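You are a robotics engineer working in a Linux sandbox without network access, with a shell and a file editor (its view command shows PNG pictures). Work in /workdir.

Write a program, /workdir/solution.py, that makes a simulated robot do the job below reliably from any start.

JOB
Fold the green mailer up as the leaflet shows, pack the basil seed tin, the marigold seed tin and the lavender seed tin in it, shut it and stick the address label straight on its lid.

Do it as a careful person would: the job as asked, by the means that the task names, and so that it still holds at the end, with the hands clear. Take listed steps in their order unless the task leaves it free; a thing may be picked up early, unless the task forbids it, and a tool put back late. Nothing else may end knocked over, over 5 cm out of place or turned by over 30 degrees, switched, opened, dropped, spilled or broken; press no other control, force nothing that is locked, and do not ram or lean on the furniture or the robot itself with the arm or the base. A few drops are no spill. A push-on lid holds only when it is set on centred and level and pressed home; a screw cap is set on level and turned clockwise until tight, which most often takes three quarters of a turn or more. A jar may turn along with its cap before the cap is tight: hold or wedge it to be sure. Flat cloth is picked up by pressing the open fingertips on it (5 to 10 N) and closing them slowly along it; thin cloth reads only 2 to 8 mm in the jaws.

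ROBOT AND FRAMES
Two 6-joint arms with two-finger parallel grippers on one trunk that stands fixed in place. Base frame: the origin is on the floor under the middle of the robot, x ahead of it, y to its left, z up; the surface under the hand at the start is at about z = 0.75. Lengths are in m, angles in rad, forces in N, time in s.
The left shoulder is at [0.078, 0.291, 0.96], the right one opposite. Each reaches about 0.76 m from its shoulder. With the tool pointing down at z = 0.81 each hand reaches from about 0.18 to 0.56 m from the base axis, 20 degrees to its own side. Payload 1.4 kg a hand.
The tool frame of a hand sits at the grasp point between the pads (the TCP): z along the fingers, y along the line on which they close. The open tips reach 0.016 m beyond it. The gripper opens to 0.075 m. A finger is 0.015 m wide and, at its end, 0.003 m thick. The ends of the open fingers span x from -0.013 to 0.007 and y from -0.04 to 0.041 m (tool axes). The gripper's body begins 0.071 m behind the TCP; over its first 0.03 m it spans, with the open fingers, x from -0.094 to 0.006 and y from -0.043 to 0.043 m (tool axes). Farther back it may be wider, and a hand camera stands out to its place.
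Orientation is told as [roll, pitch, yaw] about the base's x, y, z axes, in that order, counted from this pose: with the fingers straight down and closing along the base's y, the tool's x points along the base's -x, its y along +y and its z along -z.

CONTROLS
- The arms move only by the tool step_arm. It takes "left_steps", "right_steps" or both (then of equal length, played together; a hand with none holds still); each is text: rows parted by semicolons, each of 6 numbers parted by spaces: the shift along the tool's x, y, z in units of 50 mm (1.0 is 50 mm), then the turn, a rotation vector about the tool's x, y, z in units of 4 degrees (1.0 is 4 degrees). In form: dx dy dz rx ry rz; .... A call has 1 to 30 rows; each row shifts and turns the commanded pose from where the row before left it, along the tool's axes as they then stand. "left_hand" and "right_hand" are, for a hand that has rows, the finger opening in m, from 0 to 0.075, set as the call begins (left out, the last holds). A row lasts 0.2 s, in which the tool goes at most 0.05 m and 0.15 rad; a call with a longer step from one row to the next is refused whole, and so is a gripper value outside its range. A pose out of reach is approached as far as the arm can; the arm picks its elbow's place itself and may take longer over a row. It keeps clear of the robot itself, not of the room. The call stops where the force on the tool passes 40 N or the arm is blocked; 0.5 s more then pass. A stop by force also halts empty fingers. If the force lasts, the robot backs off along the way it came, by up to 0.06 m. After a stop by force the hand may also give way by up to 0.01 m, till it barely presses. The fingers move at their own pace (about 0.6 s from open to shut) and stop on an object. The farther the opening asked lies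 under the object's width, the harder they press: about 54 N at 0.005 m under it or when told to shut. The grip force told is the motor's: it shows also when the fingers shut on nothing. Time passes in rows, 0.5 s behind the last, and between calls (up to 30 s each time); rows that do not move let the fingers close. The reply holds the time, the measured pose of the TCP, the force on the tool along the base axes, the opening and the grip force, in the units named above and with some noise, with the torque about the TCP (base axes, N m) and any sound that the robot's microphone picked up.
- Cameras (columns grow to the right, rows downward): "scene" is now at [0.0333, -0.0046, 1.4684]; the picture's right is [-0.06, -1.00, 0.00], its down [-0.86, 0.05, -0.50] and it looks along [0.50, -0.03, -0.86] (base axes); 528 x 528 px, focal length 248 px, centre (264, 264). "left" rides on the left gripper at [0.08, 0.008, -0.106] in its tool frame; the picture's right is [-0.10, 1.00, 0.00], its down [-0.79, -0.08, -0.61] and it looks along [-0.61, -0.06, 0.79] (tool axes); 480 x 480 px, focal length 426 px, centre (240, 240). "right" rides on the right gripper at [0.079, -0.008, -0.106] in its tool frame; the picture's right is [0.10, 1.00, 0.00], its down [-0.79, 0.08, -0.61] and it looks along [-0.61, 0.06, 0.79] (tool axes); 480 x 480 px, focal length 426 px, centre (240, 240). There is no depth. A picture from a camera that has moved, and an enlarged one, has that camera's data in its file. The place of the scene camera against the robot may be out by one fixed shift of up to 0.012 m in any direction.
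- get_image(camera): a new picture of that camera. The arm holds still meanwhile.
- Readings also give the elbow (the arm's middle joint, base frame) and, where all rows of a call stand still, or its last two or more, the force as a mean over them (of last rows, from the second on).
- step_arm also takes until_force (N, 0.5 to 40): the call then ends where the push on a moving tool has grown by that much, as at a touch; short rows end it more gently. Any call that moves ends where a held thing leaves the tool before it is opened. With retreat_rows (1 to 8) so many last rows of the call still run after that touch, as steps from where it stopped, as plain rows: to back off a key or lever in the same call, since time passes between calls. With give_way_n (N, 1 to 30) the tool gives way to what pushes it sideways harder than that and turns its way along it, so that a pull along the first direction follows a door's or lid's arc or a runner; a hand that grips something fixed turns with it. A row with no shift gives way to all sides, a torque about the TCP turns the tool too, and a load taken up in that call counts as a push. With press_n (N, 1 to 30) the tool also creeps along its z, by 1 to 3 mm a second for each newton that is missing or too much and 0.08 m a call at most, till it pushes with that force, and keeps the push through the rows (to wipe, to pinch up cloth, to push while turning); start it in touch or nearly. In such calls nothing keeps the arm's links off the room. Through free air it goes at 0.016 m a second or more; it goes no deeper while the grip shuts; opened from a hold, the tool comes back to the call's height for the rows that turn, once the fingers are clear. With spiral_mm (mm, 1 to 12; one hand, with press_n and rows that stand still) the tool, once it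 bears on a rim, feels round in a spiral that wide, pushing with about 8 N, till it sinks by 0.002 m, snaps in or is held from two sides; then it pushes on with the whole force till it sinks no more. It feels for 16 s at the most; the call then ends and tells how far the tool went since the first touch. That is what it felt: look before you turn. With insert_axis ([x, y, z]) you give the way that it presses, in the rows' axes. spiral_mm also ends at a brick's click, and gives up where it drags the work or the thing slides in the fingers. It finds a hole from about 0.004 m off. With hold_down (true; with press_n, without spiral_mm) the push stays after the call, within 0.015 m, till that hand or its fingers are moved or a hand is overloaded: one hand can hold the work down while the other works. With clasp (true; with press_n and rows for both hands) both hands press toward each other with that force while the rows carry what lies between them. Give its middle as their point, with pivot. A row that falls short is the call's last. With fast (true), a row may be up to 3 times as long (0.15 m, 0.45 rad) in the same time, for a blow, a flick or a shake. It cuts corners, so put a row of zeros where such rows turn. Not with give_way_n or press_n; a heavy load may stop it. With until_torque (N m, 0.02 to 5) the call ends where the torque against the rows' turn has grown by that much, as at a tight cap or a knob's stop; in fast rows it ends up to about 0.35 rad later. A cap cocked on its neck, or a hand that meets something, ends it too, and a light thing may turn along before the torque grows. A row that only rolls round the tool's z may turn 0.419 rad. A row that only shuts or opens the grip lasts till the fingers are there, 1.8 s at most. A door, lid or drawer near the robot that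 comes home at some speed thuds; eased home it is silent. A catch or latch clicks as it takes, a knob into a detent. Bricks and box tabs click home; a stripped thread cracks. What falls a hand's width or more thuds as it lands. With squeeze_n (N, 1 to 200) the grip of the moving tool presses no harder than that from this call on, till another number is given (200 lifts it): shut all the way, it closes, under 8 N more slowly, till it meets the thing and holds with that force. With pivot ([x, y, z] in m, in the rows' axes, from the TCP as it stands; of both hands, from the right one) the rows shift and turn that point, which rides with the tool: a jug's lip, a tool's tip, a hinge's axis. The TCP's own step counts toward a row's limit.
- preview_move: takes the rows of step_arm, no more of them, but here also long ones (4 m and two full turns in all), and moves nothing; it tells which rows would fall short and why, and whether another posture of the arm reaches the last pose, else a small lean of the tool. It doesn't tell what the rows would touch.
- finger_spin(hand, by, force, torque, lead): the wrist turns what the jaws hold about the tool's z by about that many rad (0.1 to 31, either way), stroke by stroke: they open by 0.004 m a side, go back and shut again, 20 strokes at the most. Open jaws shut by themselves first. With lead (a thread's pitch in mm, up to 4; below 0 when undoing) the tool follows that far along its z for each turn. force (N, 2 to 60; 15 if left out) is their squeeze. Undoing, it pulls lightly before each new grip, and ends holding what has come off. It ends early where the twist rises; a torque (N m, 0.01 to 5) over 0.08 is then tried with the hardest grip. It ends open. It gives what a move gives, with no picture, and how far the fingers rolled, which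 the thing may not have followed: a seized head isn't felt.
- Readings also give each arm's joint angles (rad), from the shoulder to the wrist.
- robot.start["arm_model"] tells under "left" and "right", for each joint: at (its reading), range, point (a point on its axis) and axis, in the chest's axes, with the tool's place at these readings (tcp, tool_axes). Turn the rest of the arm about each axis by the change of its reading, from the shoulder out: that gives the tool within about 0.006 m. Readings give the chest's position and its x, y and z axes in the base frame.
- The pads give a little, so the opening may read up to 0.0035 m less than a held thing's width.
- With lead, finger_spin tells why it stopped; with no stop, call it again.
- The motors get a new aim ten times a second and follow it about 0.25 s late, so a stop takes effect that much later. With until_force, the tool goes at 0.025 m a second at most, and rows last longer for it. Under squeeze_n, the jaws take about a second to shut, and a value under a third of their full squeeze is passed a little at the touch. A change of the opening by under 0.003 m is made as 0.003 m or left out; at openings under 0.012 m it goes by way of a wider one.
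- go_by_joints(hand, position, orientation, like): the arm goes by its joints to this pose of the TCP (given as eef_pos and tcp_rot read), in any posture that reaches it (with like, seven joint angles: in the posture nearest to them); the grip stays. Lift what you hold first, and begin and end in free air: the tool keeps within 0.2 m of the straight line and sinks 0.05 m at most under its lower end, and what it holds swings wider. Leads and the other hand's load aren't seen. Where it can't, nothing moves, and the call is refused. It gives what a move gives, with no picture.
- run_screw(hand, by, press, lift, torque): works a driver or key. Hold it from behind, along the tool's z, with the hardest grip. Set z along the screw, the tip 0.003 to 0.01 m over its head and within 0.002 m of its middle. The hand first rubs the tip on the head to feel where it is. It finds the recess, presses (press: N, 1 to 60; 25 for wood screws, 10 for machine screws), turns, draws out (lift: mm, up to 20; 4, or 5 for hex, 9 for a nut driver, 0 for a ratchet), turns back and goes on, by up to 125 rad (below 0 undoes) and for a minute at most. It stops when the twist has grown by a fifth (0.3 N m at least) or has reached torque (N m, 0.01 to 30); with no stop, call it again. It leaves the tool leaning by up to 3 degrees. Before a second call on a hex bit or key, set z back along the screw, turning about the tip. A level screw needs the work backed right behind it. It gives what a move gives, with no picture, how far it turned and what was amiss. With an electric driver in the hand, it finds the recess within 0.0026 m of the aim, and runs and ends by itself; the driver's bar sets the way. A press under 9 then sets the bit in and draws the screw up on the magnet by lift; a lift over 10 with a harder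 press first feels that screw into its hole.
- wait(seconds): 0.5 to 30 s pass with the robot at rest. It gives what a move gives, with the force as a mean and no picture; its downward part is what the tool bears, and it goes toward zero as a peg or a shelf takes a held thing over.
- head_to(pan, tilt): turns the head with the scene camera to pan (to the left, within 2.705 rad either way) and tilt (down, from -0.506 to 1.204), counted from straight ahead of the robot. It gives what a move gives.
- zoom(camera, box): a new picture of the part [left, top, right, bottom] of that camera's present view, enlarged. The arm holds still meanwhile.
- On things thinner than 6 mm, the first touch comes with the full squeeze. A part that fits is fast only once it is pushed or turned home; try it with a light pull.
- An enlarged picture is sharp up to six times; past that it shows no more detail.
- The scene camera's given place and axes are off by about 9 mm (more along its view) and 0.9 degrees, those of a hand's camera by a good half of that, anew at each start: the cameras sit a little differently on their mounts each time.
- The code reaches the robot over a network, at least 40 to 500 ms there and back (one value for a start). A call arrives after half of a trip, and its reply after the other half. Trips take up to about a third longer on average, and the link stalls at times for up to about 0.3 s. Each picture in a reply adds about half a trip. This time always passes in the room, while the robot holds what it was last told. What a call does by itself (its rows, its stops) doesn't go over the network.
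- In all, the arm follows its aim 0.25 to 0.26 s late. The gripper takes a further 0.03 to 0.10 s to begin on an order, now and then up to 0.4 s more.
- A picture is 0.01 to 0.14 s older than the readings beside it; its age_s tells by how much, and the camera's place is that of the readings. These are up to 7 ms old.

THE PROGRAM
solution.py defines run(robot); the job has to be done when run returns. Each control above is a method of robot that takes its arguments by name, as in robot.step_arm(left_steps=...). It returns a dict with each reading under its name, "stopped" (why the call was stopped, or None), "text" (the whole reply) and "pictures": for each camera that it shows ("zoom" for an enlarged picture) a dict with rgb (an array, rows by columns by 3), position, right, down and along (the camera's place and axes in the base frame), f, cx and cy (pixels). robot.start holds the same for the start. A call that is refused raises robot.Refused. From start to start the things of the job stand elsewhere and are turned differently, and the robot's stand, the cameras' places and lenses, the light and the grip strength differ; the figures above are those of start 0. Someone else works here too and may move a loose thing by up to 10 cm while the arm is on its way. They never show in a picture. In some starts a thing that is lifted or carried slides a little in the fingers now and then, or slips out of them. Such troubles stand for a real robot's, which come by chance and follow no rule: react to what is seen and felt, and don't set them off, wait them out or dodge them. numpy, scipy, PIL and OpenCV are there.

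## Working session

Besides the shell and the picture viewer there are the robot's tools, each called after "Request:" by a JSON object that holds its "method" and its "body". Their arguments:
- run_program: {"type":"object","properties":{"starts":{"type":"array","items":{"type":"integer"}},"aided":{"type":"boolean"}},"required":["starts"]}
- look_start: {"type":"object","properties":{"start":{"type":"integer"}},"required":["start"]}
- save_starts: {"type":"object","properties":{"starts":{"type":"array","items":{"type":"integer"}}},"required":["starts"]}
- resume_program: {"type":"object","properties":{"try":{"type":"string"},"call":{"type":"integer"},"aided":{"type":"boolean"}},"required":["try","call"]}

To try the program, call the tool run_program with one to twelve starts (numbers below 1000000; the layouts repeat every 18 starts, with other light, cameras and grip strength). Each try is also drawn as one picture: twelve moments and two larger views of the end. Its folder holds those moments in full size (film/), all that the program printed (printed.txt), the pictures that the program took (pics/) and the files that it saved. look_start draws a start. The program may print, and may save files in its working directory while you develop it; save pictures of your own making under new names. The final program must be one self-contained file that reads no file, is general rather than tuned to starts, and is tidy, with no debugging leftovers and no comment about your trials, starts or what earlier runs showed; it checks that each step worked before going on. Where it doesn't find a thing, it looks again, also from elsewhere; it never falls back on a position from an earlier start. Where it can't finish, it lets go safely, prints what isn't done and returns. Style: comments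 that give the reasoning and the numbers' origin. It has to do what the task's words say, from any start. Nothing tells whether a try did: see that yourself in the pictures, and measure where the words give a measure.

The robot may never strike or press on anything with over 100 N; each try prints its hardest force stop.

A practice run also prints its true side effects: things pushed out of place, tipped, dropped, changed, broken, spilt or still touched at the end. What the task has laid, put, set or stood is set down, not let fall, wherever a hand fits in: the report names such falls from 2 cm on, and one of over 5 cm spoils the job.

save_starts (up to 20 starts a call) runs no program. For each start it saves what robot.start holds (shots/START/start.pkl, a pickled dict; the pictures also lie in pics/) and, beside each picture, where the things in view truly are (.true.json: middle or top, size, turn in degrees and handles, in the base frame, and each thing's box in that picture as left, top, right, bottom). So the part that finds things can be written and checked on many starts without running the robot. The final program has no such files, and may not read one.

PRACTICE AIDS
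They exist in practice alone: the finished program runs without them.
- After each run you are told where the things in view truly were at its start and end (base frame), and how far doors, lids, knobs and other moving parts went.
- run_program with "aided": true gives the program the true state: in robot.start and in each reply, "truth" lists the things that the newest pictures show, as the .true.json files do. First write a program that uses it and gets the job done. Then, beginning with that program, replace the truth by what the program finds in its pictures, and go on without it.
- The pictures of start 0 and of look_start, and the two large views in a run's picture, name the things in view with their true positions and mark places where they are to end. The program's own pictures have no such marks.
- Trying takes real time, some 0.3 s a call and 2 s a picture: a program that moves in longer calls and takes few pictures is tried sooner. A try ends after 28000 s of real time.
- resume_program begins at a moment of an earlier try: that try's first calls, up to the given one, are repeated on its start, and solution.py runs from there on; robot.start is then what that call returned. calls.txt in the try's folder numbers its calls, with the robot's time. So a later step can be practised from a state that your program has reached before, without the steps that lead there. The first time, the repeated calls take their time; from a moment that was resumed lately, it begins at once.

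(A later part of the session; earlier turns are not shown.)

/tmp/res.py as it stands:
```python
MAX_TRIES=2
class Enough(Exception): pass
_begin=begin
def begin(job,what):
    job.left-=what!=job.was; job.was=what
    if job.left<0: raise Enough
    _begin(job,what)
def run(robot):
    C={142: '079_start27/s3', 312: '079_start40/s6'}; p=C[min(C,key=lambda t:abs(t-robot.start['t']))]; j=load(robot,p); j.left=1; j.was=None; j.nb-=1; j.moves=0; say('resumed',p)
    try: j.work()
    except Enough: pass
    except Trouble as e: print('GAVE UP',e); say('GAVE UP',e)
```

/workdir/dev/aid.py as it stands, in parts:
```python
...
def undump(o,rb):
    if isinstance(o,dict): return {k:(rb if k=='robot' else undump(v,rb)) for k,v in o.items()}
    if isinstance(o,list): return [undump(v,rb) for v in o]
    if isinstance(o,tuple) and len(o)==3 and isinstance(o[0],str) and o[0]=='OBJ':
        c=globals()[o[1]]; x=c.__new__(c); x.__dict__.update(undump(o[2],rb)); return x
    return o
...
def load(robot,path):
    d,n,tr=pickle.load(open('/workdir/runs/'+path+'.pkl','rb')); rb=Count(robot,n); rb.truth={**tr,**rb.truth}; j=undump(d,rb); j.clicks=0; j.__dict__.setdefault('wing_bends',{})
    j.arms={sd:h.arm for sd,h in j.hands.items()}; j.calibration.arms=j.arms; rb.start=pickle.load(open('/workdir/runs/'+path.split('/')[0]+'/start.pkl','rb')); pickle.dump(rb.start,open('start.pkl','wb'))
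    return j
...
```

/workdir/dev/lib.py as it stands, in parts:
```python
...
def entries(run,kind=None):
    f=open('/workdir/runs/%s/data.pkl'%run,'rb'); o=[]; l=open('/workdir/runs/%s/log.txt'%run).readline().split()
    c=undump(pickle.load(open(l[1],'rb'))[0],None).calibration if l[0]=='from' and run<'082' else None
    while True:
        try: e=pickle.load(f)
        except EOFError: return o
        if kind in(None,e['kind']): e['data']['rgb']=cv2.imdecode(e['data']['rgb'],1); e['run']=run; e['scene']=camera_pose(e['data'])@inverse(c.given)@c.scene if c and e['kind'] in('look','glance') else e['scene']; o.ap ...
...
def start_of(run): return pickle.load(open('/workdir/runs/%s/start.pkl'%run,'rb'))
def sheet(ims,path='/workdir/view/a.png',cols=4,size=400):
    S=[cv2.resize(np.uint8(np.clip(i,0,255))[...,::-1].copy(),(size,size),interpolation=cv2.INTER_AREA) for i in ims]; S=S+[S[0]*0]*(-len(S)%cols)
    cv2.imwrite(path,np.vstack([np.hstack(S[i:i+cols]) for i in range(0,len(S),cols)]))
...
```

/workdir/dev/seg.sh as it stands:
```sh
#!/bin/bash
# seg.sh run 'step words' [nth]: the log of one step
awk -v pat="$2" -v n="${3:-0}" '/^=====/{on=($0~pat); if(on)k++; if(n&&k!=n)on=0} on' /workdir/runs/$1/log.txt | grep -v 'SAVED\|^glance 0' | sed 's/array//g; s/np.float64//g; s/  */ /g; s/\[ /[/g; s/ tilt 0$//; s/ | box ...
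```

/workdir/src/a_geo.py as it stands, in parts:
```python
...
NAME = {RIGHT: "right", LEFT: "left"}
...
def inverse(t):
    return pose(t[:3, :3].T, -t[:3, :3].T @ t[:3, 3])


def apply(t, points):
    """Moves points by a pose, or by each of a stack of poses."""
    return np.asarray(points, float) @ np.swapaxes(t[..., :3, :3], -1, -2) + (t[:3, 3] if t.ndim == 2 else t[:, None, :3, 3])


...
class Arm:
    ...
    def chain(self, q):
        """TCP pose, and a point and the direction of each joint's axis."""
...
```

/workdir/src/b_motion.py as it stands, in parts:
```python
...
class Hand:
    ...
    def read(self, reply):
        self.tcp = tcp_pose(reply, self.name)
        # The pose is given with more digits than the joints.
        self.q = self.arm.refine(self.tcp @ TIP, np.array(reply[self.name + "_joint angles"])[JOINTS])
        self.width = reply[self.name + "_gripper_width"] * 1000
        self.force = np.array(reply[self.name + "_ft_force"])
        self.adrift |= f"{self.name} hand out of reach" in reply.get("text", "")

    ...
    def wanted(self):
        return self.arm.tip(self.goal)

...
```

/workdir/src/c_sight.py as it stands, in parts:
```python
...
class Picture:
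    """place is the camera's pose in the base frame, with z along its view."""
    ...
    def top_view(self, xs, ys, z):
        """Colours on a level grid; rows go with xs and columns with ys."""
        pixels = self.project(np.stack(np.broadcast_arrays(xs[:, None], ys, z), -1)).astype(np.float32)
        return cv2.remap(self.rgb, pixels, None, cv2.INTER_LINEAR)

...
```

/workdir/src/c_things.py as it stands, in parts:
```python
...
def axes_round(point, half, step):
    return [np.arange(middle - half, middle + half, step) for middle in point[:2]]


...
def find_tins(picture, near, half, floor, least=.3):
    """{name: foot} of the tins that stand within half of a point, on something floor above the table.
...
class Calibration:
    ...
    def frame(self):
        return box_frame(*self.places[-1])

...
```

```bash
cd /workdir && cat > dev/t3.py <<'E'
exec(open('/workdir/dev/lib.py').read())
VERBOSE=1; ims=[]
for run in('082_start36','082_start27'):
  for e in entries(run,'tinhand'):
    if e['tag']!='over': continue
    P=Picture(e['data'],e['cam']); t=apply(e['G'],np.array(e['truth'][e['name']+' seed tin']['centre'])*1000)
    print(run,e['name'],t,'tip',e['tip'][:3,3])
    print({k:v-t for k,v in find_tins(P,t,15,24,.1).items()})
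    ims+=[P.rgb,P.top_view(*axes_round(t,40,.25),791)]
sheet(ims[:4]+ims[8:12],size=400)
E
OMP_NUM_THREADS=1 python3 dev/t3.py
```

```text
082_start36 basil [412.3 325.4 782. ] tip [408.2 323.8 827.5]
      ring 0.40 hue 53 marigold
      ring 0.16 hue 30 marigold
      ring 0.13 hue 32 marigold
{'marigold': array([ 3.5, -2. , -8. ])}
082_start36 basil [412.3 325.4 782. ] tip [406.5 320.1 827. ]
      ring 0.42 hue 51 marigold
      ring 0.16 hue 29 marigold
      ring 0.13 hue 31 marigold
{'marigold': array([ 3.5, -2. , -8. ])}
082_start36 basil [412.3 325.4 782. ] tip [409.1 321.1 826.8]
      ring 0.41 hue 53 marigold
      ring 0.15 hue 29 marigold
      ring 0.13 hue 31 marigold
{'marigold': array([ 3.5, -2. , -8. ])}
082_start36 basil [412.3 325.4 782. ] tip [407.3 322.7 827.7]
      ring 0.42 hue 51 marigold
      ring 0.15 hue 29 marigold
      ring 0.13 hue 31 marigold
{'marigold': array([ 3.5, -1.5, -8. ])}
082_start27 basil [310.7 257.4 782. ] tip [312.9 255.1 828.2]
      ring 0.84 hue 114 basil
      ring 0.14 hue 31 marigold
      ring 0.12 hue 31 marigold
{'basil': array([ 4.5,  0. , -8. ]), 'marigold': array([-36., -22.,  -8.])}
082_start27 marigold [317.7 181.5 782. ] tip [319.7 179.8 830.3]
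      ring 0.85 hue 26 marigold
      ring 0.18 hue 30 marigold
      ring 0.14 hue 28 marigold
      ring 0.12 hue 30 marigold
{'marigold': array([ 2.5, -1. , -8. ])}
082_start27 lavender [386.6 264.4 782. ] tip [390.4 261.  826.2]
      ring 0.38 hue 323 tomato
      ring 0.12 hue 31 marigold
      ring 0.11 hue 31 marigold
{'tomato': array([ 4., -2., -8.]), 'marigold': array([-36.,  20.,  -8.])}
```

View /workdir/view/a.png

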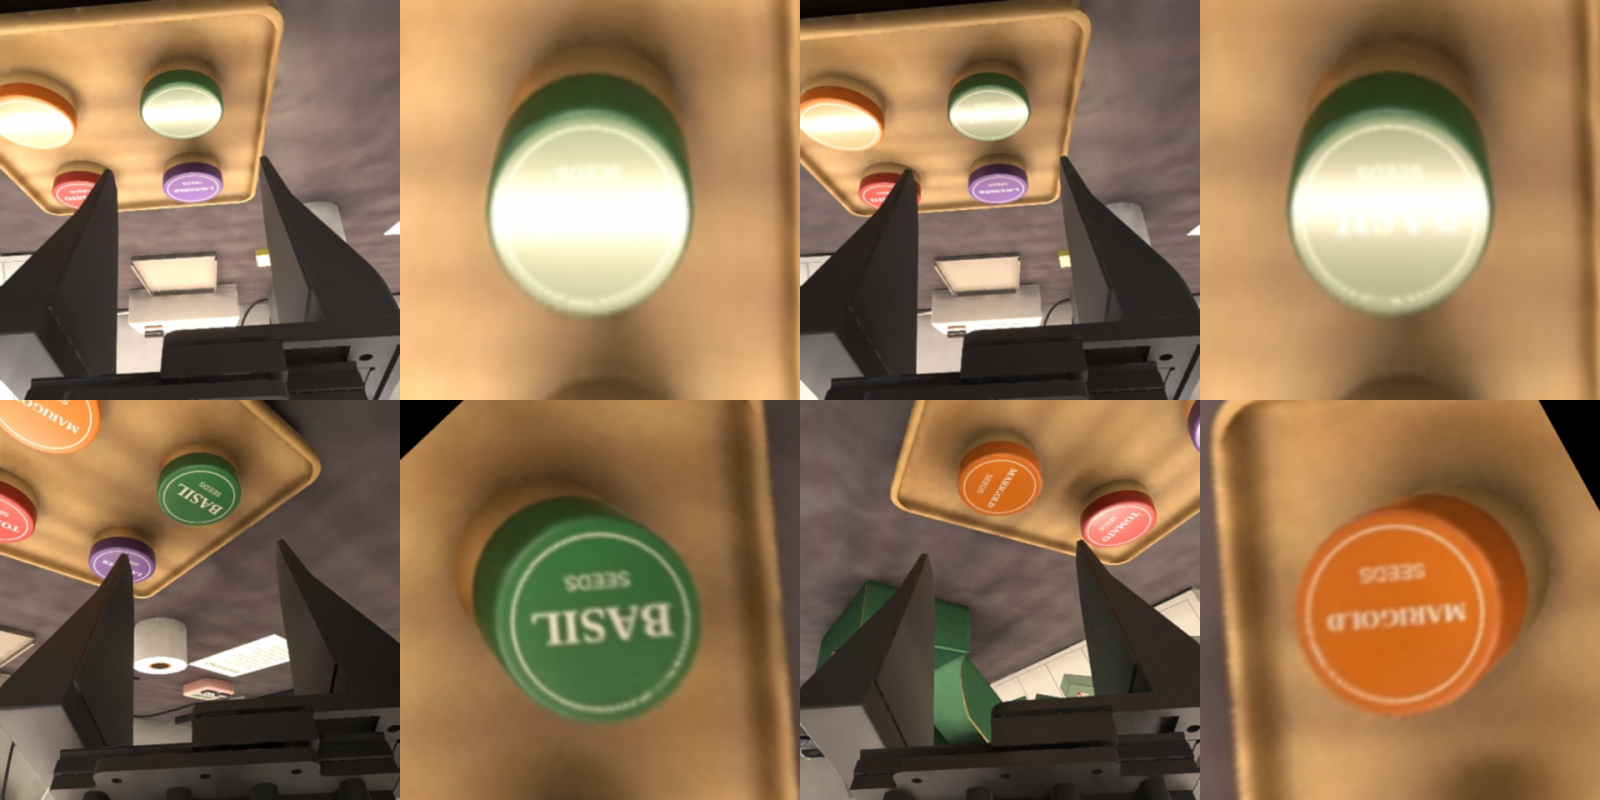

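```bash
cd /workdir && dev/seg.sh 082_start35 'crease the left' | head -60; echo; dev/seg.sh 082_start35 'crease the right' | head -30; dev/seg.sh 082_start36 'crease the left' | head -14
```

```text
===== crease the left inner wall
place [414. -175. -2.] 0.00 [404. -136. -8.] 0.42
pinched R p=[-36 -53 26] lag=[1 -1 0] F=[1 -1 0] w=1.5 |
slid R p=[-36 -55 26] lag=[1 0 0] F=[2 -2 4] w=1.5 | | box [1 -1] -2
 [m1 #10]
seen [403. -138. -9.] front=87 back=90 lid=-47 tuck=6 Rfe=90 Rbe=90 Ro=90 Rt=90 Ri=90 Lfe=89 Lbe=91 Lw=-4
look | front=87 back=87 lid=-43 tuck=7 Rfe=89 Rbe=89 Ro=89 Rt=86 Ri=93 Lfe=89 Lbe=90
===== crease the left inner wall
place [403. -138. -9.] 0.36 [404. -136. -8.] 0.42
squeezed -0.7 L p=[-168 -23 -3] lag=[0 4 6] F=[-1 1 21] w=42.0 |
 SAYS 672 the left forearm leant on something, up to 4 N
 SAYS 673 the left forearm leant on something, up to 4 N
pried L p=[-147 -20 -2] lag=[-19 2 17] rot=6 F=[2 -1 15] w=0.0 |
pry rest L p=[-171 -21 33] lag=[6 3 7] F=[-1 0 -1] w=57.9 |
squeezed -1.3 L p=[-168 -24 -4] lag=[-1 6 6] F=[-1 0 22] w=40.8 |
pried L p=[-158 -22 -2] lag=[-10 4 8] rot=3 F=[0 0 20] w=20.7 |
pry rest L p=[-172 -22 22] lag=[4 4 9] F=[0 -1 -1] w=57.9 |
squeezed 1.9 L p=[-173 -23 -3] lag=[4 5 6] F=[0 -1 22] w=33.6 |
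pried L p=[-162 -23 -2] lag=[-7 4 7] rot=3 F=[-1 -1 19] w=13.5 |
pry rest L p=[-170 -24 22] lag=[1 6 9] F=[-1 -1 -1] w=57.6 |
squeezed 2.2 L p=[-173 -23 -4] lag=[4 5 5] rot=2 F=[-1 -1 22] w=32.1 |
pried L p=[-162 -22 -2] lag=[-7 4 7] rot=2 F=[0 0 18] w=10.8 |
pry rest L p=[-170 -22 22] lag=[2 4 8] F=[0 1 -1] w=57.9 |
squeezed 0.0 L p=[-171 -22 -4] lag=[2 4 6] F=[0 0 22] w=36.3 |
pried L p=[-163 -21 -2] lag=[-5 2 7] rot=2 F=[0 -1 20] w=22.2 |
pry rest L p=[-171 -23 22] lag=[2 4 8] F=[0 -1 -2] w=57.9 |
squeezed 0.7 L p=[-173 -25 -4] lag=[4 7 6] rot=2 F=[-1 2 21] w=33.9 |
pried L p=[-163 -24 -2] lag=[-6 6 7] rot=3 F=[-1 1 18] w=15.3 |
pry rest L p=[-171 -22 22] lag=[2 4 8] F=[0 0 0] w=57.9 |
squeezed 2.7 L p=[-174 -25 -3] lag=[6 7 5] rot=2 F=[0 0 22] w=29.1 |
pried L p=[-164 -24 -2] lag=[-5 6 7] rot=2 F=[1 1 18] w=5.4 |
pry rest L p=[-173 -22 21] lag=[5 4 9] F=[0 1 -2] w=57.6 |
squeezed 2.7 L p=[-175 -23 -3] lag=[6 5 5] rot=2 F=[-1 -1 22] w=29.7 |
pried L p=[-165 -23 -2] lag=[-4 5 7] rot=2 F=[0 -1 20] w=12.3 |
pry rest L p=[-172 -22 22] lag=[3 4 8] F=[0 1 -1] w=58.2 |
TROUBLE the edge of a flap could not be pried up R p=[50 -9 -1] lag=[-4 4 4] rot=2 F=[0 -2 24] w=0.0 L p=[-172 -22 22] lag=[3 4 8] F=[0 1 -1] w=58.2 |
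 [m1 #11]
seen [403. -139. -8.] front=87 back=90 lid=-47 tuck=7 Rfe=90 Rbe=90 Ro=90 Rt=90 Ri=90 Lfe=89 Lbe=90 Lw=-3
look | front=88 back=87 lid=-43 tuck=7 Rfe=89 Rbe=89 Ro=89 Rt=86 Ri=93 Lfe=89 Lbe=90
===== crease the left inner wall
place [403. -139. -8.] 0.40 [404. -136. -8.] 0.42
squeezed -0.9 L p=[-168 -23 -3] lag=[-1 5 6] F=[-1 1 20] w=41.7 |
pried L p=[-157 -21 -2] lag=[-12 3 8] rot=3 F=[1 1 18] w=17.7 |
pry rest L p=[-170 -23 23] lag=[2 5 8] F=[0 0 -1] w=58.2 |
squeezed -1.0 L p=[-172 -25 -3] lag=[3 7 6] rot=2 F=[0 -1 20] w=38.7 |
pried L p=[-163 -24 -1] lag=[-5 6 7] rot=3 F=[-1 -1 18] w=26.4 |
pry rest L p=[-171 -22 22] lag=[3 4 9] F=[0 0 -1] w=58.2 |
squeezed 2.4 L p=[-173 -22 -3] lag=[4 4 6] rot=2 F=[0 0 23] w=34.5 |
pried L p=[-161 -22 -2] lag=[-8 4 8] rot=3 F=[0 -1 18] w=12.9 |
pry rest L p=[-170 -21 23] lag=[1 2 8] F=[0 0 -1] w=58.5 |
squeezed 0.1 L p=[-170 -24 -4] lag=[1 6 6] F=[1 0 22] w=39.3 |
pried L p=[-157 -22 -2] lag=[-12 4 8] rot=3 F=[1 -1 19] w=12.0 |
pry rest L p=[-170 -22 21] lag=[2 4 10] F=[1 -1 0] w=57.6 |
squeezed 2.1 L p=[-172 -23 -3] lag=[3 5 6] F=[0 1 21] w=34.8 |
pried L p=[-162 -23 -2] lag=[-7 5 7] rot=3 F=[-1 -2 20] w=15.3 |
pry rest L p=[-171 -22 20] lag=[3 4 10] F=[0 -1 -2] w=58.2 |
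squeezed -0.9 L p=[-169 -22 -3] lag=[0 4 6] F=[0 0 20] w=41.1 |
pried L p=[-161 -21 -1] lag=[-7 3 7] rot=2 F=[1 0 18] w=27.3 |
pry rest L p=[-171 -23 21] lag=[2 5 10] F=[0 -1 -1] w=58.5 |
squeezed -0.6 L p=[-170 -23 -3] lag=[1 5 5] F=[0 1 22] w=37.8 |

===== crease the right inner wall
place [398. -171. -2.] 0.00 [418. -172. 0.] 1.00
pinched R p=[-38 -59 29] lag=[3 1 -3] F=[-1 1 0] w=1.5 |
slid R p=[-35 -58 28] lag=[0 -1 -2] F=[0 -2 9] w=1.5 |
 [m1 #6]
seen [418. -173. -0.] front=79 back=69 lid=-40 tuck=7 Rfe=92 Rbe=87 Lfe=90 Lbe=91 Lw=-5
look | front=79 back=66 lid=-37 tuck=7 Rfe=91 Rbe=87 Lfe=89 Lbe=91
===== crease the right inner wall
place [418. -173. -0.] 1.00
squeezed -0.7 R p=[169 -20 0] lag=[0 2 3] F=[1 0 22] w=49.2 |
pried R p=[163 -19 13] lag=[2 1 3] F=[1 -2 21] w=47.7 | Ri=29
pry rest R p=[168 -20 41] lag=[-3 2 0] F=[-1 1 -1] w=57.6 | Ri=11
touch z=-0.5 R p=[200 -6 1] lag=[1 0 -3] F=[2 -1 6] w=0.0 |
r50 R p=[173 -7 33] lag=[3 1 0] F=[3 0 1] w=0.0 | Rt=14 Ri=40
r78 R p=[144 -3 28] lag=[10 -3 2] rot=2 F=[1 0 2] w=0.0 | Rt=11 Ri=83
r160 R p=[113 -7 15] lag=[4 1 -1] F=[1 0 2] w=0.0 | Ri=147
released R p=[174 -19 67] lag=[-1 3 2] F=[0 0 -2] w=0.0 | Rt=2 Ri=91
 [m1 #7]
seen [419. -173. -0.] front=79 back=69 lid=-40 tuck=7 Rfe=92 Rbe=88 Ri=93 Lfe=90 Lbe=91 Lw=-5
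look | front=79 back=66 lid=-37 tuck=7 Rfe=91 Rbe=87 Ri=91 Lfe=89 Lbe=90
===== crease the left inner wall
place [391. -54. -8.] 0.70
squeezed -2.4 L p=[-168 -22 -1] lag=[-1 4 4] F=[-1 0 21] w=46.1 |
pried L p=[-161 -21 11] lag=[-4 3 5] rot=2 F=[-1 -2 21] w=45.8 | Li=29
pry rest L p=[-169 -21 35] lag=[4 3 6] F=[0 0 -2] w=58.6 | Li=11
touch z=-1.0 L p=[-203 -6 0] lag=[2 -1 -2] F=[1 1 0] w=0.0 |
r50 L p=[-173 -4 35] lag=[-3 -2 -2] F=[-3 -1 0] w=0.0 | Lo=3 Lt=13 Li=33
r78 L p=[-151 -6 31] lag=[-2 0 0] F=[-2 -1 3] w=0.0 | Lo=-0 Lt=10 Li=71
r160 L p=[-114 -7 14] lag=[-3 1 -1] F=[-1 -1 1] w=0.0 | Li=146
released L p=[-175 -15 68] lag=[2 -1 1] F=[0 2 0] w=0.0 | Lt=1 Li=88
 [m1 #6]
seen [391. -54. -8.] front=90 back=89 lid=-47 tuck=6 Rfe=90 Rbe=90 Ro=90 Rt=90 Ri=90 Lfe=87 Lbe=89 Lo=2 Li=88
look | front=89 back=87 lid=-44 tuck=5 Rfe=90 Rbe=89 Ro=89 Rt=87 Ri=92 Lfe=90 Lbe=90 Li=88
```

```bash
cd /workdir && dev/seg.sh 082_start40 'left back ear' | grep -v '^seen'; echo; dev/seg.sh 082_start35 'left back ear' | grep -v '^seen'
```

```text
===== fold in the left back ear
place [337. -275. -10.] 0.00 [326. -264. -4.] 1.00
pinched R p=[-34 -56 28] lag=[-1 -2 -2] F=[-1 0 0] w=1.5 |
slid R p=[-34 -58 27] lag=[-1 0 -1] F=[1 -2 8] w=1.5 |
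 [m1 #2]
look | front=80 back=69 lid=-37 tuck=6 Rfe=91 Rbe=86 Lfe=88
===== fold in the left back ear
place [324. -264. -4.] 1.00
behind L p=[-121 77 7] lag=[3 2 4] F=[-2 -4 0] w=0.0 |
ear L p=[-54 38 14] lag=[-1 1 1] F=[-2 -1 0] w=0.0 |
 [m1 #3]
look | front=80 back=69 lid=-37 tuck=6 Rfe=91 Rbe=86 Lfe=88
===== fold in the left back ear
place [324. -264. -4.] 1.00
behind L p=[-122 75 10] lag=[4 4 1] F=[-2 -4 0] w=0.0 |
ear L p=[-54 39 15] lag=[-1 0 0] F=[-1 -1 0] w=0.0 |
 [m1 #4]
look | front=80 back=69 lid=-37 tuck=6 Rfe=91 Rbe=86 Lfe=88
===== fold in the left back ear
place [324. -264. -3.] 1.00
behind L p=[-122 77 10] lag=[3 1 1] F=[-2 -4 1] w=0.0 |
ear L p=[-56 36 13] lag=[1 3 2] F=[-2 -1 1] w=0.0 |
 [m1 #5]
look | front=80 back=69 lid=-37 tuck=6 Rfe=91 Rbe=86 Lfe=88
===== fold in the left back ear
place [324. -264. -3.] 1.00
behind L p=[-123 75 8] lag=[4 3 3] F=[-2 -3 1] w=0.0 |
ear L p=[-56 40 14] lag=[1 -1 1] F=[2 0 -1] w=0.0 | back=37 Lbe=138
 [m1 #6]
look | front=80 back=42 lid=-38 tuck=6 Rfe=91 Rbe=86 Lfe=88 Lbe=82

===== fold in the left back ear
place [398. -135. -8.] 0.00 [399. -172. -2.] 1.00
pinched R p=[-36 -58 26] lag=[1 0 -1] F=[0 0 0] w=1.5 |
slid R p=[-35 -59 25] lag=[0 0 0] F=[-1 -1 2] w=1.5 |
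 [m1 #1]
look | front=79 back=71 lid=-37 tuck=7 Rfe=91 Rbe=87 Lfe=89
===== fold in the left back ear
place [398. -171. -2.] 1.00
behind L p=[-119 77 12] lag=[1 1 -1] F=[-1 -5 0] w=0.0 |
ear L p=[-56 39 16] lag=[0 0 -1] F=[-2 -3 0] w=0.0 |
 [m1 #2]
look | front=79 back=71 lid=-37 tuck=7 Rfe=91 Rbe=87 Lfe=89
===== fold in the left back ear
place [398. -171. -2.] 1.00
behind L p=[-119 77 12] lag=[0 1 -1] F=[-2 -3 1] w=0.0 |
ear L p=[-55 38 15] lag=[0 1 0] F=[-3 -1 1] w=0.0 |
 [m1 #3]
look | front=79 back=71 lid=-37 tuck=7 Rfe=91 Rbe=87 Lfe=89
===== fold in the left back ear
place [398. -171. -2.] 1.00
behind L p=[-117 78 14] lag=[-1 0 -3] F=[-2 -3 1] w=0.0 |
ear L p=[-53 39 17] lag=[-2 0 -2] F=[0 0 2] w=0.0 |
 [m1 #4]
look | front=79 back=71 lid=-37 tuck=7 Rfe=91 Rbe=87 Lfe=89
===== fold in the left back ear
place [398. -171. -2.] 1.00
behind L p=[-120 76 11] lag=[2 2 0] F=[-2 -4 0] w=0.0 |
ear L p=[-55 40 16] lag=[0 -1 -1] F=[0 -1 0] w=0.0 | back=66 Lbe=152
 [m1 #5]
look | front=79 back=66 lid=-37 tuck=7 Rfe=91 Rbe=87 Lfe=89 Lbe=91
```

```bash
cd /workdir && grep -n "SAVED\|=====" runs/082_start40/log.txt | grep -A1 "left back" | grep SAVED; grep "^seen" runs/082_start40/log.txt | tail -9 | cut -c1-150; sed -n 1,3p runs/082_start40/calls.txt | cut -c1-300; ls runs/082_start40/pics | sed -n '60,75p' | tr '\n' ' '; for r in runs/07[5-9]* runs/08*; do echo -n "$(basename $r): "; grep -h "^squeezed -\?[0-9]\|^pried" $r/log.txt | sed 's/\[ */[/g; s/  */ /g' | awk '{for(i=1;i<=NF;i++) if($i~/^w=/) w=substr($i,3); if($1=="squeezed") printf "%s%s/%s>",$3,$2,w; else printf "%s ",w}' | cut -c1-330; echo; done
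```

```text
131:SAVED s11 call 388 t=797
140:SAVED s12 call 404 t=829
149:SAVED s13 call 433 t=895
158:SAVED s14 call 461 t=960
167:SAVED s15 call 490 t=1027
seen [ 324. -264.   -4.] front=81 back=72 lid=-40 tuck=8 Rfe=92 Rbe=86 Lfe=89 Lbe=-3
seen [ 324. -264.   -4.] front=81 back=71 lid=-39 tuck=7 Rfe=92 Rbe=86 Lfe=89 Lbe=-2
seen [ 324. -264.   -3.] front=81 back=71 lid=-39 tuck=7 Rfe=92 Rbe=86 Lfe=89
seen [ 324. -264.   -3.] front=81 back=72 lid=-40 tuck=7 Rfe=92 Rbe=86 Lfe=89
seen [ 324. -264.   -3.] front=81 back=44 lid=-40 tuck=6 Rfe=92 Rbe=87 Lfe=89 Lbe=83
seen [417. -82. -86.] front=79 back=44 lid=-40 tuck=6 Rfe=91 Rbe=86 Rw=-2 Lfe=87 Lbe=81 Li=2
seen [413. -78. -86.] front=78 back=44 lid=-40 tuck=6 Rfe=84 Rbe=86 Rw=-2 Lfe=87 Lbe=81 Li=3
seen [410. -76. -86.] front=77 back=45 lid=-40 tuck=7 Rfe=81 Rbe=86 Rw=-2 Lfe=87 Lbe=81 Li=3
seen [409. -75. -85.] front=76 back=45 lid=-40 tuck=6 Rfe=81 Rbe=86 Rw=-3 Lfe=87 Lbe=81 Li=4
1 2.4 s step_arm
2 4.9 s step_arm
3 6.1 s head_to
318_zoom.png 346_zoom.json 346_zoom.png 347_zoom.json 347_zoom.png 349_zoom.json 349_zoom.png 379_zoom.json 379_zoom.png 380_zoom.json 380_zoom.png 382_zoom.json 382_zoom.png 399_zoom.json 399_zoom.png 400_zoom.json 075_start27: L-2.3/53.8>0.0 L0.4/49.3>49.3 L-3.0/60.9>54.0 R-3.6/59.2>0.0 R0.3/50.0>50.0 R-3.2/60.7>53.3 

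075_start35: 
075_start36: L-2.7/59.8>57.0 R-0.4/65.6>0.0 R0.4/66.6>56.3 

075_start40: 
076_start27: 
076_start36: 
077_start35: 
078_start27: R-1.3/56.3>0.0 R-4.6/54.6>45.8 

078_start35: R-2.0/60.3>0.0 R-1.1/63.0>45.6 

078_start36: R-0.4/56.3>0.0 R-0.5/61.1>45.4 

078_start40: R-1.7/53.5>0.0 R-0.6/52.6>45.8 

079_start27: R-2.5/56.3>0.0 R-0.5/53.8>0.0 R0.9/48.3>45.8 R-0.2/58.8>0.0 R2.3/51.0>41.2 R2.2/49.3>40.3 R-0.2/44.7>44.5 R-2.0/46.8>45.1 L-1.3/47.9>46.2 L-2.4/45.8>44.1 

079_start35: R-2.1/60.6>0.0 R-1.7/61.5>45.9 R-1.1/61.5>1.8 R-1.5/61.8>3.0 R-0.4/65.1>1.8 R-1.9/63.9>1.8 R1.1/55.2>0.0 R1.5/53.4>42.0 R2.2/47.7>40.5 

079_start36: R-0.6/58.9>55.4 R-0.4/57.3>45.1 R-0.3/65.9>0.0 R-0.1/65.9>52.5 R-0.1/65.9>38.7 

079_start40: L2.9/48.5>R-4.0/58.0>46.1 R-5.0/55.9>44.8 

080_start40: R-3.3/57.0>45.9 R-0.6/64.3>45.7 

081_start27: R-3.5/56.9>0.0 R-0.5/55.2>0.0 R1.5/51.2>45.8 R-0.1/49.8>44.9 

082_start27: R-1.9/58.6>0.0 R-1.9/54.8>0.0 R0.0/48.9>46.2 R1.2/48.9>44.1 R-1.5/58.4>0.0 R-0.4/55.0>41.6 R-2.3/46.0>0.0 R-0.0/41.8>41.6 L0.2/45.1>45.1 

082_start35: R-2.2/60.6>4.2 R-1.9/60.3>45.6 R-2.5/60.3>2.1 R-0.8/59.7>0.0 R-0.2/59.1>40.8 R-0.7/49.2>47.7 L-0.7/42.0>0.0 L-1.3/40.8>20.7 L1.9/33.6>13.5 L2.2/32.1>10.8 L0.0/36.3>22.2 L0.7/33.9>15.3 L2.7/29.1>5.4 L2.7/29.7>12.3 L-0.9/41.7>17.7 L-1.0/38.7>26.4 L2.4/34.5>12.9 L0.1/39.3>12.0 L2.1/34.8>15.3 L-0.9/41.1>27.3 L-0.6/37.8>18.6 L2.5/32.

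082_start36: R-0.9/57.0>52.8 R-0.5/56.3>44.8 R-0.1/66.2>0.0 R-0.3/64.6>55.0 R-0.2/50.2>48.3 L-2.4/46.1>45.8 

082_start40: R-3.0/55.9>0.0 R-2.3/57.0>0.0 R0.8/48.3>45.4 R1.7/46.2>45.2 R0.5/52.8>0.0 R0.9/47.2>40.0 
```

```bash
cd /workdir && awk '$1>=404 && $1<=432' runs/082_start40/forces.txt | sed 's/\[ */[/g; s/  */ /g' | cut -c1-120; grep -h "back ear" -A8 runs/082_start27/log.txt runs/082_start36/log.txt runs/082_start35/log.txt runs/082_start40/log.txt | grep "^behind\|^ear\|^===== .*back ear" | sed 's/\[ */[/g; s/  */ /g; s/rot=.*w=0.0//' | cut -c1-100 | uniq | head -44
```

```text
405 step r L [220 468 997] F[1 0 0] w0 R [319 -321 836] F[0 0 2] w0 
407 step r L [220 468 997] F[0 0 0] w0 R [315 -321 775] F[0 0 1] w0 
408 step r L [220 468 997] F[0 1 0] w0 R [318 -319 780] F[1 -1 -2] w0 
409 step r L [220 468 997] F[-1 0 0] w0 R [318 -318 772] F[0 -1 3] w0 
410 step r L [220 468 997] F[1 1 0] w0 R [315 -318 770] F[1 -1 17] w0 
411 step l L [413 -92 824] F[-3 1 0] w0 R [315 -318 770] F[0 0 15] w0 
412 step l L [410 -124 783] F[-3 2 1] w0 R [315 -318 770] F[0 0 15] w0 
413 step l L [413 -125 784] F[-2 2 1] w0 R [315 -318 770] F[0 0 15] w0 
414 step l L [412 -125 783] F[-2 2 0] w0 R [315 -318 770] F[0 -1 15] w0 
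415 step l L [411 -133 774] F[-3 2 0] w0 R [315 -318 770] F[1 0 14] w0 
416 step l L [395 -124 769] F[3 -1 0] w0 R [315 -318 770] F[0 -1 14] w0 
417 step l L [366 -131 782] F[1 -2 -1] w0 R [315 -318 770] F[1 0 15] w0 
418 step l L [357 -150 790] F[2 -1 -1] w0 R [315 -318 770] F[0 0 14] w0 
419 step l L [352 -164 781] F[0 0 -1] w0 R [315 -318 770] F[0 -1 14] w0 
420 step l L [355 -187 787] F[-1 2 0] w0 R [315 -318 770] F[0 0 14] w0 
421 step l L [359 -195 772] F[-1 1 1] w0 R [315 -318 770] F[1 -1 14] w0 
422 step l L [360 -198 774] F[-2 1 0] w0 R [315 -318 770] F[1 0 15] w0 
423 step l L [361 -198 774] F[-1 3 0] w0 R [315 -318 770] F[0 -1 14] w0 
424 step l L [360 -200 775] F[0 2 0] w0 R [315 -318 770] F[1 0 14] w0 
425 wait L [360 -202 776] F[0 1 0] w0 R [315 -318 770] F[1 -1 14] w0 
426 step l L [362 -143 775] F[0 0 0] w0 R [315 -318 770] F[0 0 14] w0 
427 step l L [352 -111 812] F[1 -1 0] w0 R [315 -318 770] F[1 -1 14] w0 
428 step r L [352 -110 812] F[1 -1 0] w0 R [320 -318 774] F[0 0 -1] w0 
429 step r L [352 -110 812] F[2 -1 0] w0 R [317 -320 843] F[0 1 -1] w0 
430 step l L [223 468 998] F[0 0 0] w0 R [317 -320 843] F[0 0 0] w0 
431 step r L [223 468 998] F[1 0 1] w0 R [222 -468 985] F[0 0 -2] w0 
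===== fold in the right back ear
behind R p=[119 78 10] lag=[0 0 1]  | | box [0 -1] 0 tilt 0
ear R p=[55 37 15] lag=[0 0 0]  | back=71 Rbe=150 | box [0 -1] 0 tilt 0
===== fold in the left back ear
behind L p=[-118 77 11] lag=[0 2 0]  | | box [0 1] 1 tilt 0
ear L p=[-54 39 15] lag=[-1 0 0]  | back=68 Lbe=152 | box [0 1] 1 tilt 0
===== fold in the right back ear
behind R p=[118 79 11] lag=[-2 1 0]  | | box [-1 -1] 0 tilt 0
ear R p=[56 37 15] lag=[-1 -1 0]  | back=70 Rbe=151 | box [-1 -1] 0 tilt 0
===== fold in the left back ear
behind L p=[-116 81 11] lag=[0 0 0]  | | box [0 0] 0 tilt 0
ear L p=[-54 38 15] lag=[-1 1 0]  | back=68 Lbe=151 | box [0 0] 0 tilt 0
===== fold in the right back ear
behind R p=[120 77 11] lag=[-1 0 0]  | | box [0 1] -1 tilt 0
ear R p=[55 37 15] lag=[0 -1 0]  | back=71 Rbe=151 | box [0 1] -1 tilt 0
===== fold in the left back ear
behind L p=[-119 77 12] lag=[1 1 -1]  | | box [0 0] -1 tilt 0
ear L p=[-56 39 16] lag=[0 0 -1]  | | box [0 0] -1 tilt 0
===== fold in the left back ear
behind L p=[-119 77 12] lag=[0 1 -1]  | | box [0 0] -1 tilt 0
ear L p=[-55 38 15] lag=[0 1 0]  | | box [0 0] -1 tilt 0
===== fold in the left back ear
behind L p=[-117 78 14] lag=[-1 0 -3]  | | box [0 0] -1 tilt 0
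ear L p=[-53 39 17] lag=[-2 0 -2]  | | box [0 0] -1 tilt 0
===== fold in the left back ear
behind L p=[-120 76 11] lag=[2 2 0]  | | box [0 0] -1 tilt 0
ear L p=[-55 40 16] lag=[0 -1 -1]  | back=66 Lbe=152 | box [0 0] -1 tilt 0
===== fold in the right back ear
behind R p=[118 78 9] lag=[1 0 2]  | | box [-1 0] 0 tilt 0
ear R p=[55 35 15] lag=[0 1 0]  | back=69 Rbe=147 | box [-1 0] 0 tilt 0
===== fold in the left back ear
behind L p=[-121 77 7] lag=[3 2 4]  | | box [0 -1] -0 tilt 0
ear L p=[-54 38 14] lag=[-1 1 1]  | | box [0 -1] -0 tilt 0
===== fold in the left back ear
behind L p=[-122 75 10] lag=[4 4 1]  | | box [0 0] -0 tilt 0
ear L p=[-54 39 15] lag=[-1 0 0]  | | box [0 0] -0 tilt 0
===== fold in the left back ear
behind L p=[-122 77 10] lag=[3 1 1]  | | box [0 0] -0 tilt 0
ear L p=[-56 36 13] lag=[1 3 2]  | | box [0 0] -0 tilt 0
===== fold in the left back ear
behind L p=[-123 75 8] lag=[4 3 3]  | | box [0 0] -0 tilt 0
ear L p=[-56 40 14] lag=[1 -1 1]  | back=37 Lbe=138 | box [0 0] -0 tilt 0
```

View /workdir/runs/082_start40/m1.jpg

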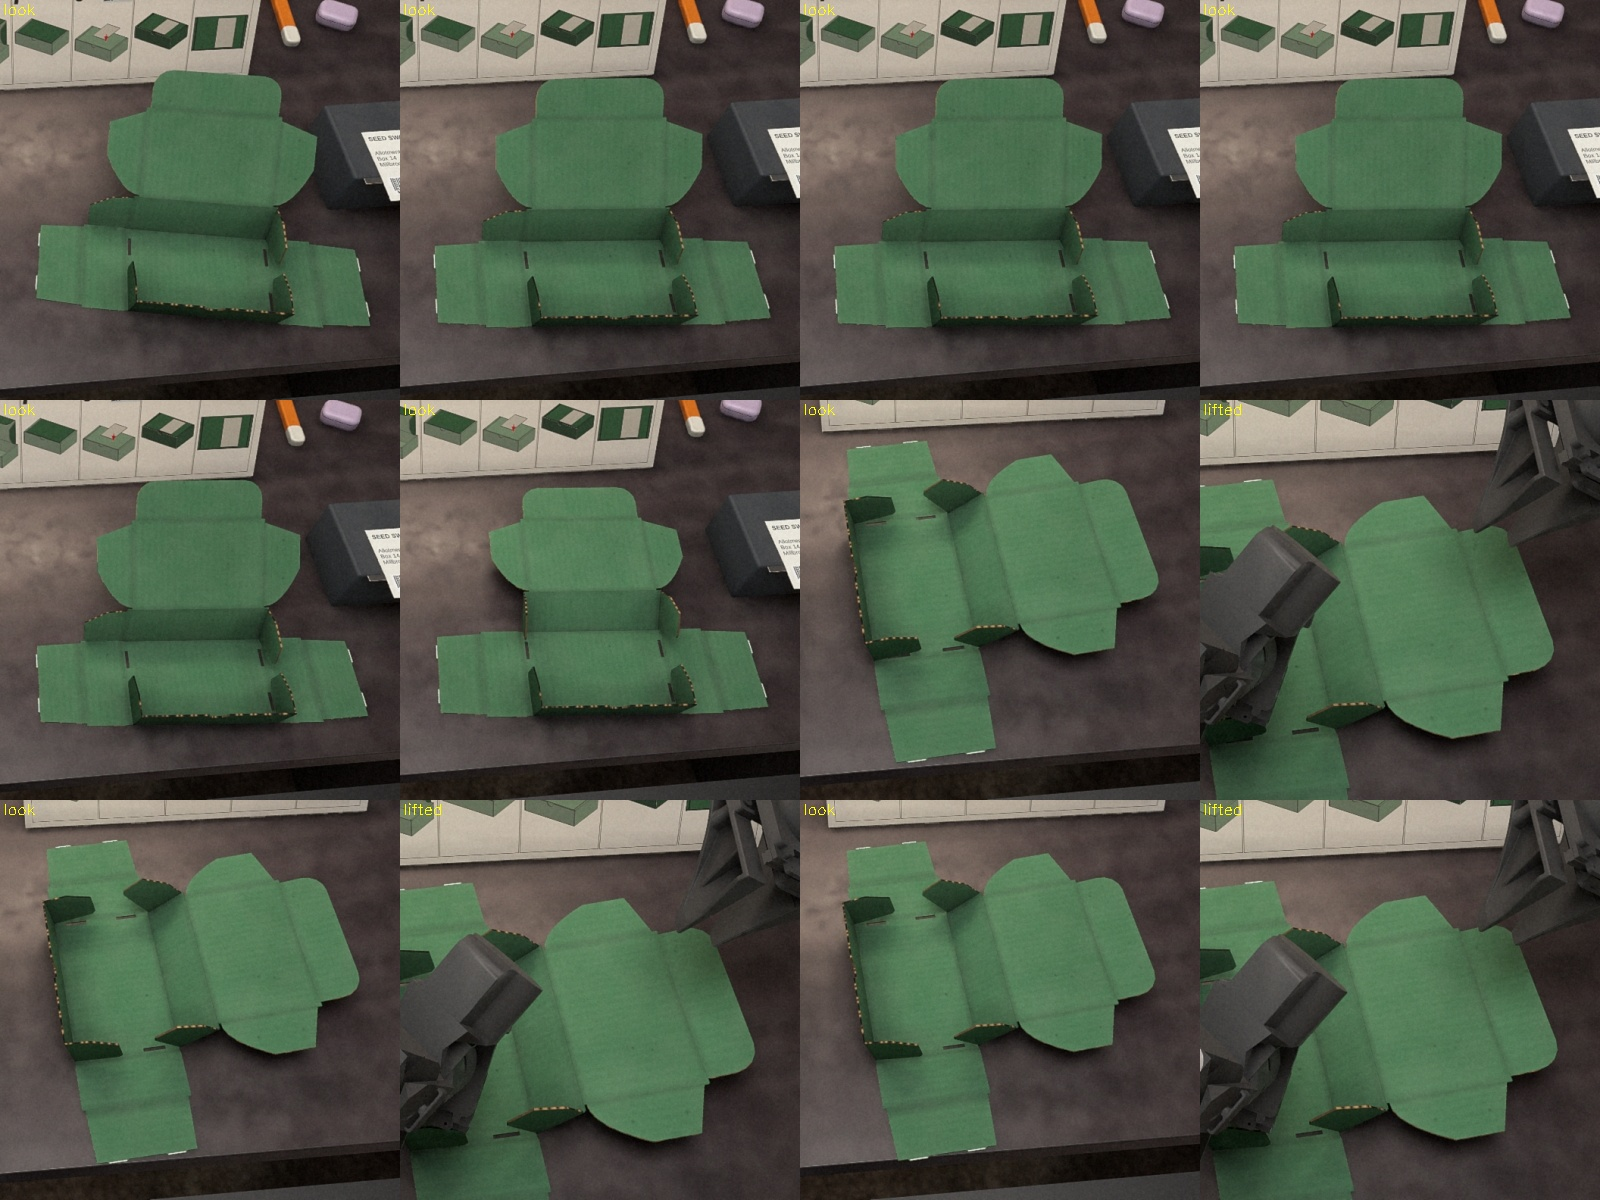

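```bash
cd /workdir && cat dev/off.py | cut -c1-250; cat dev/mock.py | cut -c1-200 | head -50; cat dev/res.sh
```

```text
# offline helpers: library + layouts
exec(open('/workdir/dev/lib.py').read())
sys.path.insert(0,'/workdir/dev')
from chk import LAY,arm_parts,box_parts,env_parts,dist,draw,hand_parts,HN
np.set_printoptions(precision=2,suppress=True,linewidth=200)
def say(*a): pass
CALS={}
def cal(s):
    if s not in CALS:
        d=undump(pickle.load(open('/workdir/runs/075_start%d/cal.pkl'%s,'rb'))[0],None); CALS[s]={sd:h.arm for sd,h in d.hands.items()}
    return CALS[s]
def world(j,k,c=None):
    L=LAY[k]; e=L['edge']; tx,ty=L['tray']; lx,ly=L['label']
    j.arms=cal(c or (27,35,36,40)[k%4]); j.hands={sd:type('H',(),dict(arm=a)) for sd,a in j.arms.items()}
    j.edge=max(e,194); j.frame=box_frame(*L['box']); j.angles=dict.fromkeys(PANELS,0); j.packed=set()
    j.things=dict(tray=block((tx,ty,770),(176,176,42)),feeder=block((lx+24,ly,787),(145,120,76)),leaflet=block((e+484,0,900),(140,1000,400)))
    j.label=pose(p=(lx,ly,825)); return j
def hp(side,T,w): return {n:apply(T,v) for n,v in zip(HN,hand_parts(w,side))}
def check(need,angles,skip=(),lift=np.eye(4)):
    B={k:v for k,v in box_parts(lift,angles).items() if not any(str(x)==k for x in skip)}; H={s:hp(s,*need[s]) for s in need}; o=''
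    for s in H: o+=' %s: box %s low %.0f'%(NAME[s][0],dist(H[s],B),min(v[:,2].min() for k,v in H[s].items() if k[0]!='f'))
    if len(H)==2: o+=' hands %s'%(dist(H[1],H[-1]),)
    print(o)
def why(Pl,place,chosen):
    F=box_frame(*place); o=[]; NM=['pole','plate','tray','feeder','leaflet']
    o.append((1+(apply(F,Pl.footing)[:,0].min()-Pl.edge)/15,'footing'))
    o+=[(.3+Obstacles([b]).distance(apply(F,Pl.card))/20,'card-'+nm) for b,nm in zip(Pl.things.blocks,NM)]
    for p,team in enumerate(chosen):
        A=[]
        for role in team:
            arm=Pl.arms[role.side]; A.append(Pl.whole_arm(role,place))
            if role.force: o.append((((F@role.tip)[0,3]-Pl.edge-5)/25,NAME[role.side][0]+' edge'))
            for n,(tip,w) in enumerate(role.poses):
                q,r=arm.closed_form(F@tip); t='%d%s%d'%(p,NAME[role.side][0],n); lo,hi=arm.range.T+arm.offset
                m=np.minimum(q-lo,hi-q); o.append((r/.3,t+' '+('q%d=%.1f'%(m.argmin()+1,q[m.argmin()]) if abs(m.min()-r)<1e-6 else 'stretch')))
                q=q-arm.offset; hand,fore,upper=arm_balls(arm,q,w); b=placed(hand_balls(w),F@tip)
                for B,nm in zip(Pl.things.blocks,NM):
                    T=Obstacles([B]); o+=[(T.distance(b[:,:3],b[:,3])/25,t+' hand-'+nm),(T.distance(fore[:,:3],fore[:,3])/25,t+' fore-'+nm)]
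                o+=[(apart(upper,hand)/25,t+' up-hand'),(((fore[:,2]-fore[:,3]).min()-TABLE_Z)/25,t+' fore-table'),(apart(hand[-3:],fore[3:])/15,t+' cam-fore')]
                if n==0: q=q-role.force*arm.jacobian(q)[0][2]/STIFFNESS; o.append((.4+min((q-arm.range[:,0]).min(),(arm.range[:,1]-q).min())/.15,t+' aim-limit'))
                b=placed(hand_balls(w),arm.chain(q)[0]@TIP); o.append((.2+Pl.robot.distance(b[:,:3],b[:,3])/20,t+' aim-robot'))
        if len(A)==2: o.append((min(apart(A[0][2],np.vstack(A[1][1:])),apart(A[0][1],A[1][2]))/20,'arms%d'%p))
    o.sort(); return ', '.join('%s %.2f'%(n,v) for v,n in o[:4])
# smoke test of the whole job with ideal arms: python3 dev/mock.py <layouts>
exec(open('/workdir/dev/off.py').read())
import traceback
for f in 'aided log snap tinlog lablog keep shot'.split(): globals()[f]=lambda *a,**k:None
def begin(j,what):
    j.report(); j.doing=what
MAX_TRIES=1
find_tins=lambda p,foot,*a:dict.fromkeys(TIN_PLACES,foot)
REST={'back':dict(),}
class Mock(Job):
    def __init__(s,k):
        s.k=k; st=start_of('075_start%d'%(27,35,36,40)[k%4])
        class R: start=st; Refused=KeyError
        Job.__init__(s,R); H=s.hands; world(s,k); s.hands=H
        for sd,h in H.items(): h.arm=s.arms[sd]; h.q=PARKED.copy(); h.tcp=h.arm.chain(h.q)[0]; h.start_anew()
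        s.table=block((s.edge+500,0,TABLE_Z-50),(1000,3000,100)); s.doing=None; s.worst=[]; s.rows=0; s.out=''; s.t0=time.time(); s.total=0
        s.tray=shift(*LAY[k]['tray'],750)
    def report(s):
        if s.doing:
            w=min(s.worst) if s.worst else (99,''); s.total+=s.rows*.2
            t=''.join(w[:2] for w in s.doing.split() if w not in('fold','the','in','up','over','on'))
            s.out+=' %s%s'%(t,'[%.0f %s]'%w if w[0]<8 else '')
        s.worst=[]; s.rows=0
    def call(s,control,**a):
        for sd,h in s.hands.items():
            h.q=h.goal.copy(); h.tcp=h.arm.chain(h.q)[0]
            w=a.get(NAME[sd]+'_hand')
            if w is not None:
                sq=a.get('squeeze_n',200)
                h.width=h.width-5 if sq==12 else 41 if sq==25 else max(w*1000,1.5)
        s.clicks+=1; s.rows+=a.get('seconds',.5)*5
        return dict(stopped=None,text='')
    def play(s,goals,*a,**k):
        n=max(map(len,goals.values())); s.rows+=n
        for i in sorted({*range(0,n,3),n-1}):
            B={sd:arm_balls(h.arm,goals[sd][min(i,len(goals[sd])-1)] if sd in goals else h.goal,min(h.width,k.get('widths',a[0] if a else {}).get(sd,99))) for sd,h in s.hands.items()}
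            for sd in goals:
                m=np.vstack(B[sd][:2]); c=NAME[sd][0]
                for nm,b in [('robot',ROBOT)]+[(nm,[b]) for nm,b in s.things.items()]:
                    if not(nm=='tray' and 'pack' in s.doing or nm=='feeder' and 'label' in s.doing): s.worst.append((Obstacles(b).distance(m[:,:3],m[:,3]),c+'-'+nm))
                s.worst+=[(apart(m,np.vstack(B[-sd]))+7,'arms'),(apart(B[sd][0],B[sd][2]),c+'-self')]
        for sd,run in goals.items():
            d=np.abs(np.diff([s.hands[sd].goal]+run,axis=0)).max()
            if d>.3: s.worst.append((-d*100,'jump'))
        Job.play(s,goals,*a,**k)
    def look(s):
        a=s.angles
        for sd in(1,-1): a['wing',sd]+=4*(a['wing',sd]==88)
        if a['front']>60 and not a['front ear',1]: a['front ear',1]=a['front ear',-1]=-10
        if a['back']>60 and not a['back ear',1]: a['back ear',1]=a['back ear',-1]=-15
#!/bin/bash
# res.sh nsteps run/sN ... : build a solution that resumes at the saved step nearest in time and does so many steps
cd /workdir; n=$1; shift; python3 - "$n" "$@" > /tmp/res.py <<'P'
import sys,re
C={}
for p in sys.argv[2:]:
    run,s=p.split('/'); m=re.search(r'SAVED %s call (\d+) t=(\d+)'%s,open('/workdir/runs/%s/log.txt'%run).read()); C[int(m[2])]=p; print(run,'call',m[1],'t',m[2],file=sys.stderr)
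print('''class Enough(Exception): pass
_begin=begin
def begin(job,what):
    job.left-=what!=job.was; job.was=what
    if job.left<0: raise Enough
    _begin(job,what)
def run(robot):
    C=%r; p=C[min(C,key=lambda t:abs(t-robot.start['t']))]; j=load(robot,p); j.left=%s; j.was=None; j.nb-=1; j.moves=0; say('resumed',p)
    try: dev_work(j)
    except Enough: pass
'''%(C,sys.argv[1]))
P
dev/mk.sh /tmp/res.py $EXTRA
```

```bash
cd /workdir && cat > dev/cmp.py <<'E'
# cmp.py run sN method args : designed raw TCP of each call against the logged one, in the box frame
exec(open('/workdir/dev/lib.py').read())
import re
run,sn=sys.argv[1:3]; d,n,tr=pickle.load(open(f'/workdir/runs/{run}/{sn}.pkl','rb'))
class R: Refused=KeyError; start=start_of(run)
j=undump(d,R); j.arms={sd:h.arm for sd,h in j.hands.items()}
L={int(l.split()[0]):l for l in open(f'/workdir/runs/{run}/forces.txt')}
for f in 'say log snap tinlog lablog keep shot'.split(): globals()[f]=lambda *a,**k:None
S=int(sys.argv[3]); ROWS=[]
def play(goals,*a,**k):
    for sd,r in goals.items():
        h=j.hands[sd]; h.goal=h.q=r[-1]
        if sd==S: ROWS.append((len(r),h.arm.chain(r[-1])[0][:3,3],apply(inverse(j.frame),h.wanted[:3,3]),r[-1]))
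j.play=play; j.glance=lambda:None; j.call=lambda *a,**k:None; j.settle=lambda *a,**k:None
exec('j.'+sys.argv[4])
real=[(k,np.array(re.findall(r'\[([^\]]*)\]',L[k])[0 if S<0 else 2].split(),float)+.5) for k in range(n+1,n+45) if k in L and NAME[S][0] in L[k].split()[2]]
for c,tcp,tip,q in ROWS:
    k,p=min(real,key=lambda r:np.linalg.norm(r[1]-tcp)); print(c,'tip',tip.round(),'q',np.round(q*57.3),'call',k,'off',((p-tcp)@j.frame[:3,:3]).round())
E
python3 dev/cmp.py 082_start40 s12 -1 "fold_ear(-1,'back')"; grep "left back" -A1 runs/082_start35/log.txt | grep SAVED;  grep "left back" -A1 runs/082_start27/log.txt | grep SAVED
```

```text
24 tip [-162.   82.   59.] q [34. 61. 60. 40. 50. 34.] call 411 off [-1. -7. -1.]
6 tip [-126.   80.   20.] q [37. 69. 53. 36. 51. 38.] call 444 off [-4. -1. -2.]
4 tip [-118.   79.   11.] q [38. 71. 51. 35. 52. 39.] call 415 off [-4. -3. -3.]
3 tip [-125.   60.   12.] q [39. 65. 63. 29. 52. 40.] call 416 off [ -5.   0. -10.]
3 tip [-119.   41.   20.] q [41. 57. 78. 16. 57. 45.] call 417 off [-2. -8. -3.]
3 tip [-104.   30.   24.] q [46. 53. 83. 13. 67. 50.] call 448 off [ 2. -2.  1.]
3 tip [-86.  25.  21.] q [51. 52. 83. 13. 79. 53.] call 419 off [-2. -0. -3.]
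3 tip [-69.  28.  18.] q [55. 53. 80. 13. 90. 55.] call 420 off [2. 3. 7.]
3 tip [-55.  39.  15.] q [57. 55. 78. 10. 96. 56.] call 424 off [ 0. -1. -0.]
11 tip [-104.   30.   13.] q [46. 54. 83. 12. 67. 50.] call 426 off [-5.  2. -2.]
6 tip [-137.   22.   56.] q [43. 44. 92. 14. 65. 47.] call 427 off [-3. -2. -8.]
24 tip [-737. -154.  227.] q [-46. -11. 112.  66.  90.   0.] call 430 off [-1.  0.  8.]
SAVED s10 call 320 t=661
SAVED s11 call 336 t=694
SAVED s12 call 365 t=758
SAVED s13 call 394 t=822
SAVED s14 call 423 t=886
SAVED s13 call 406 t=927
SAVED s14 call 419 t=961
```

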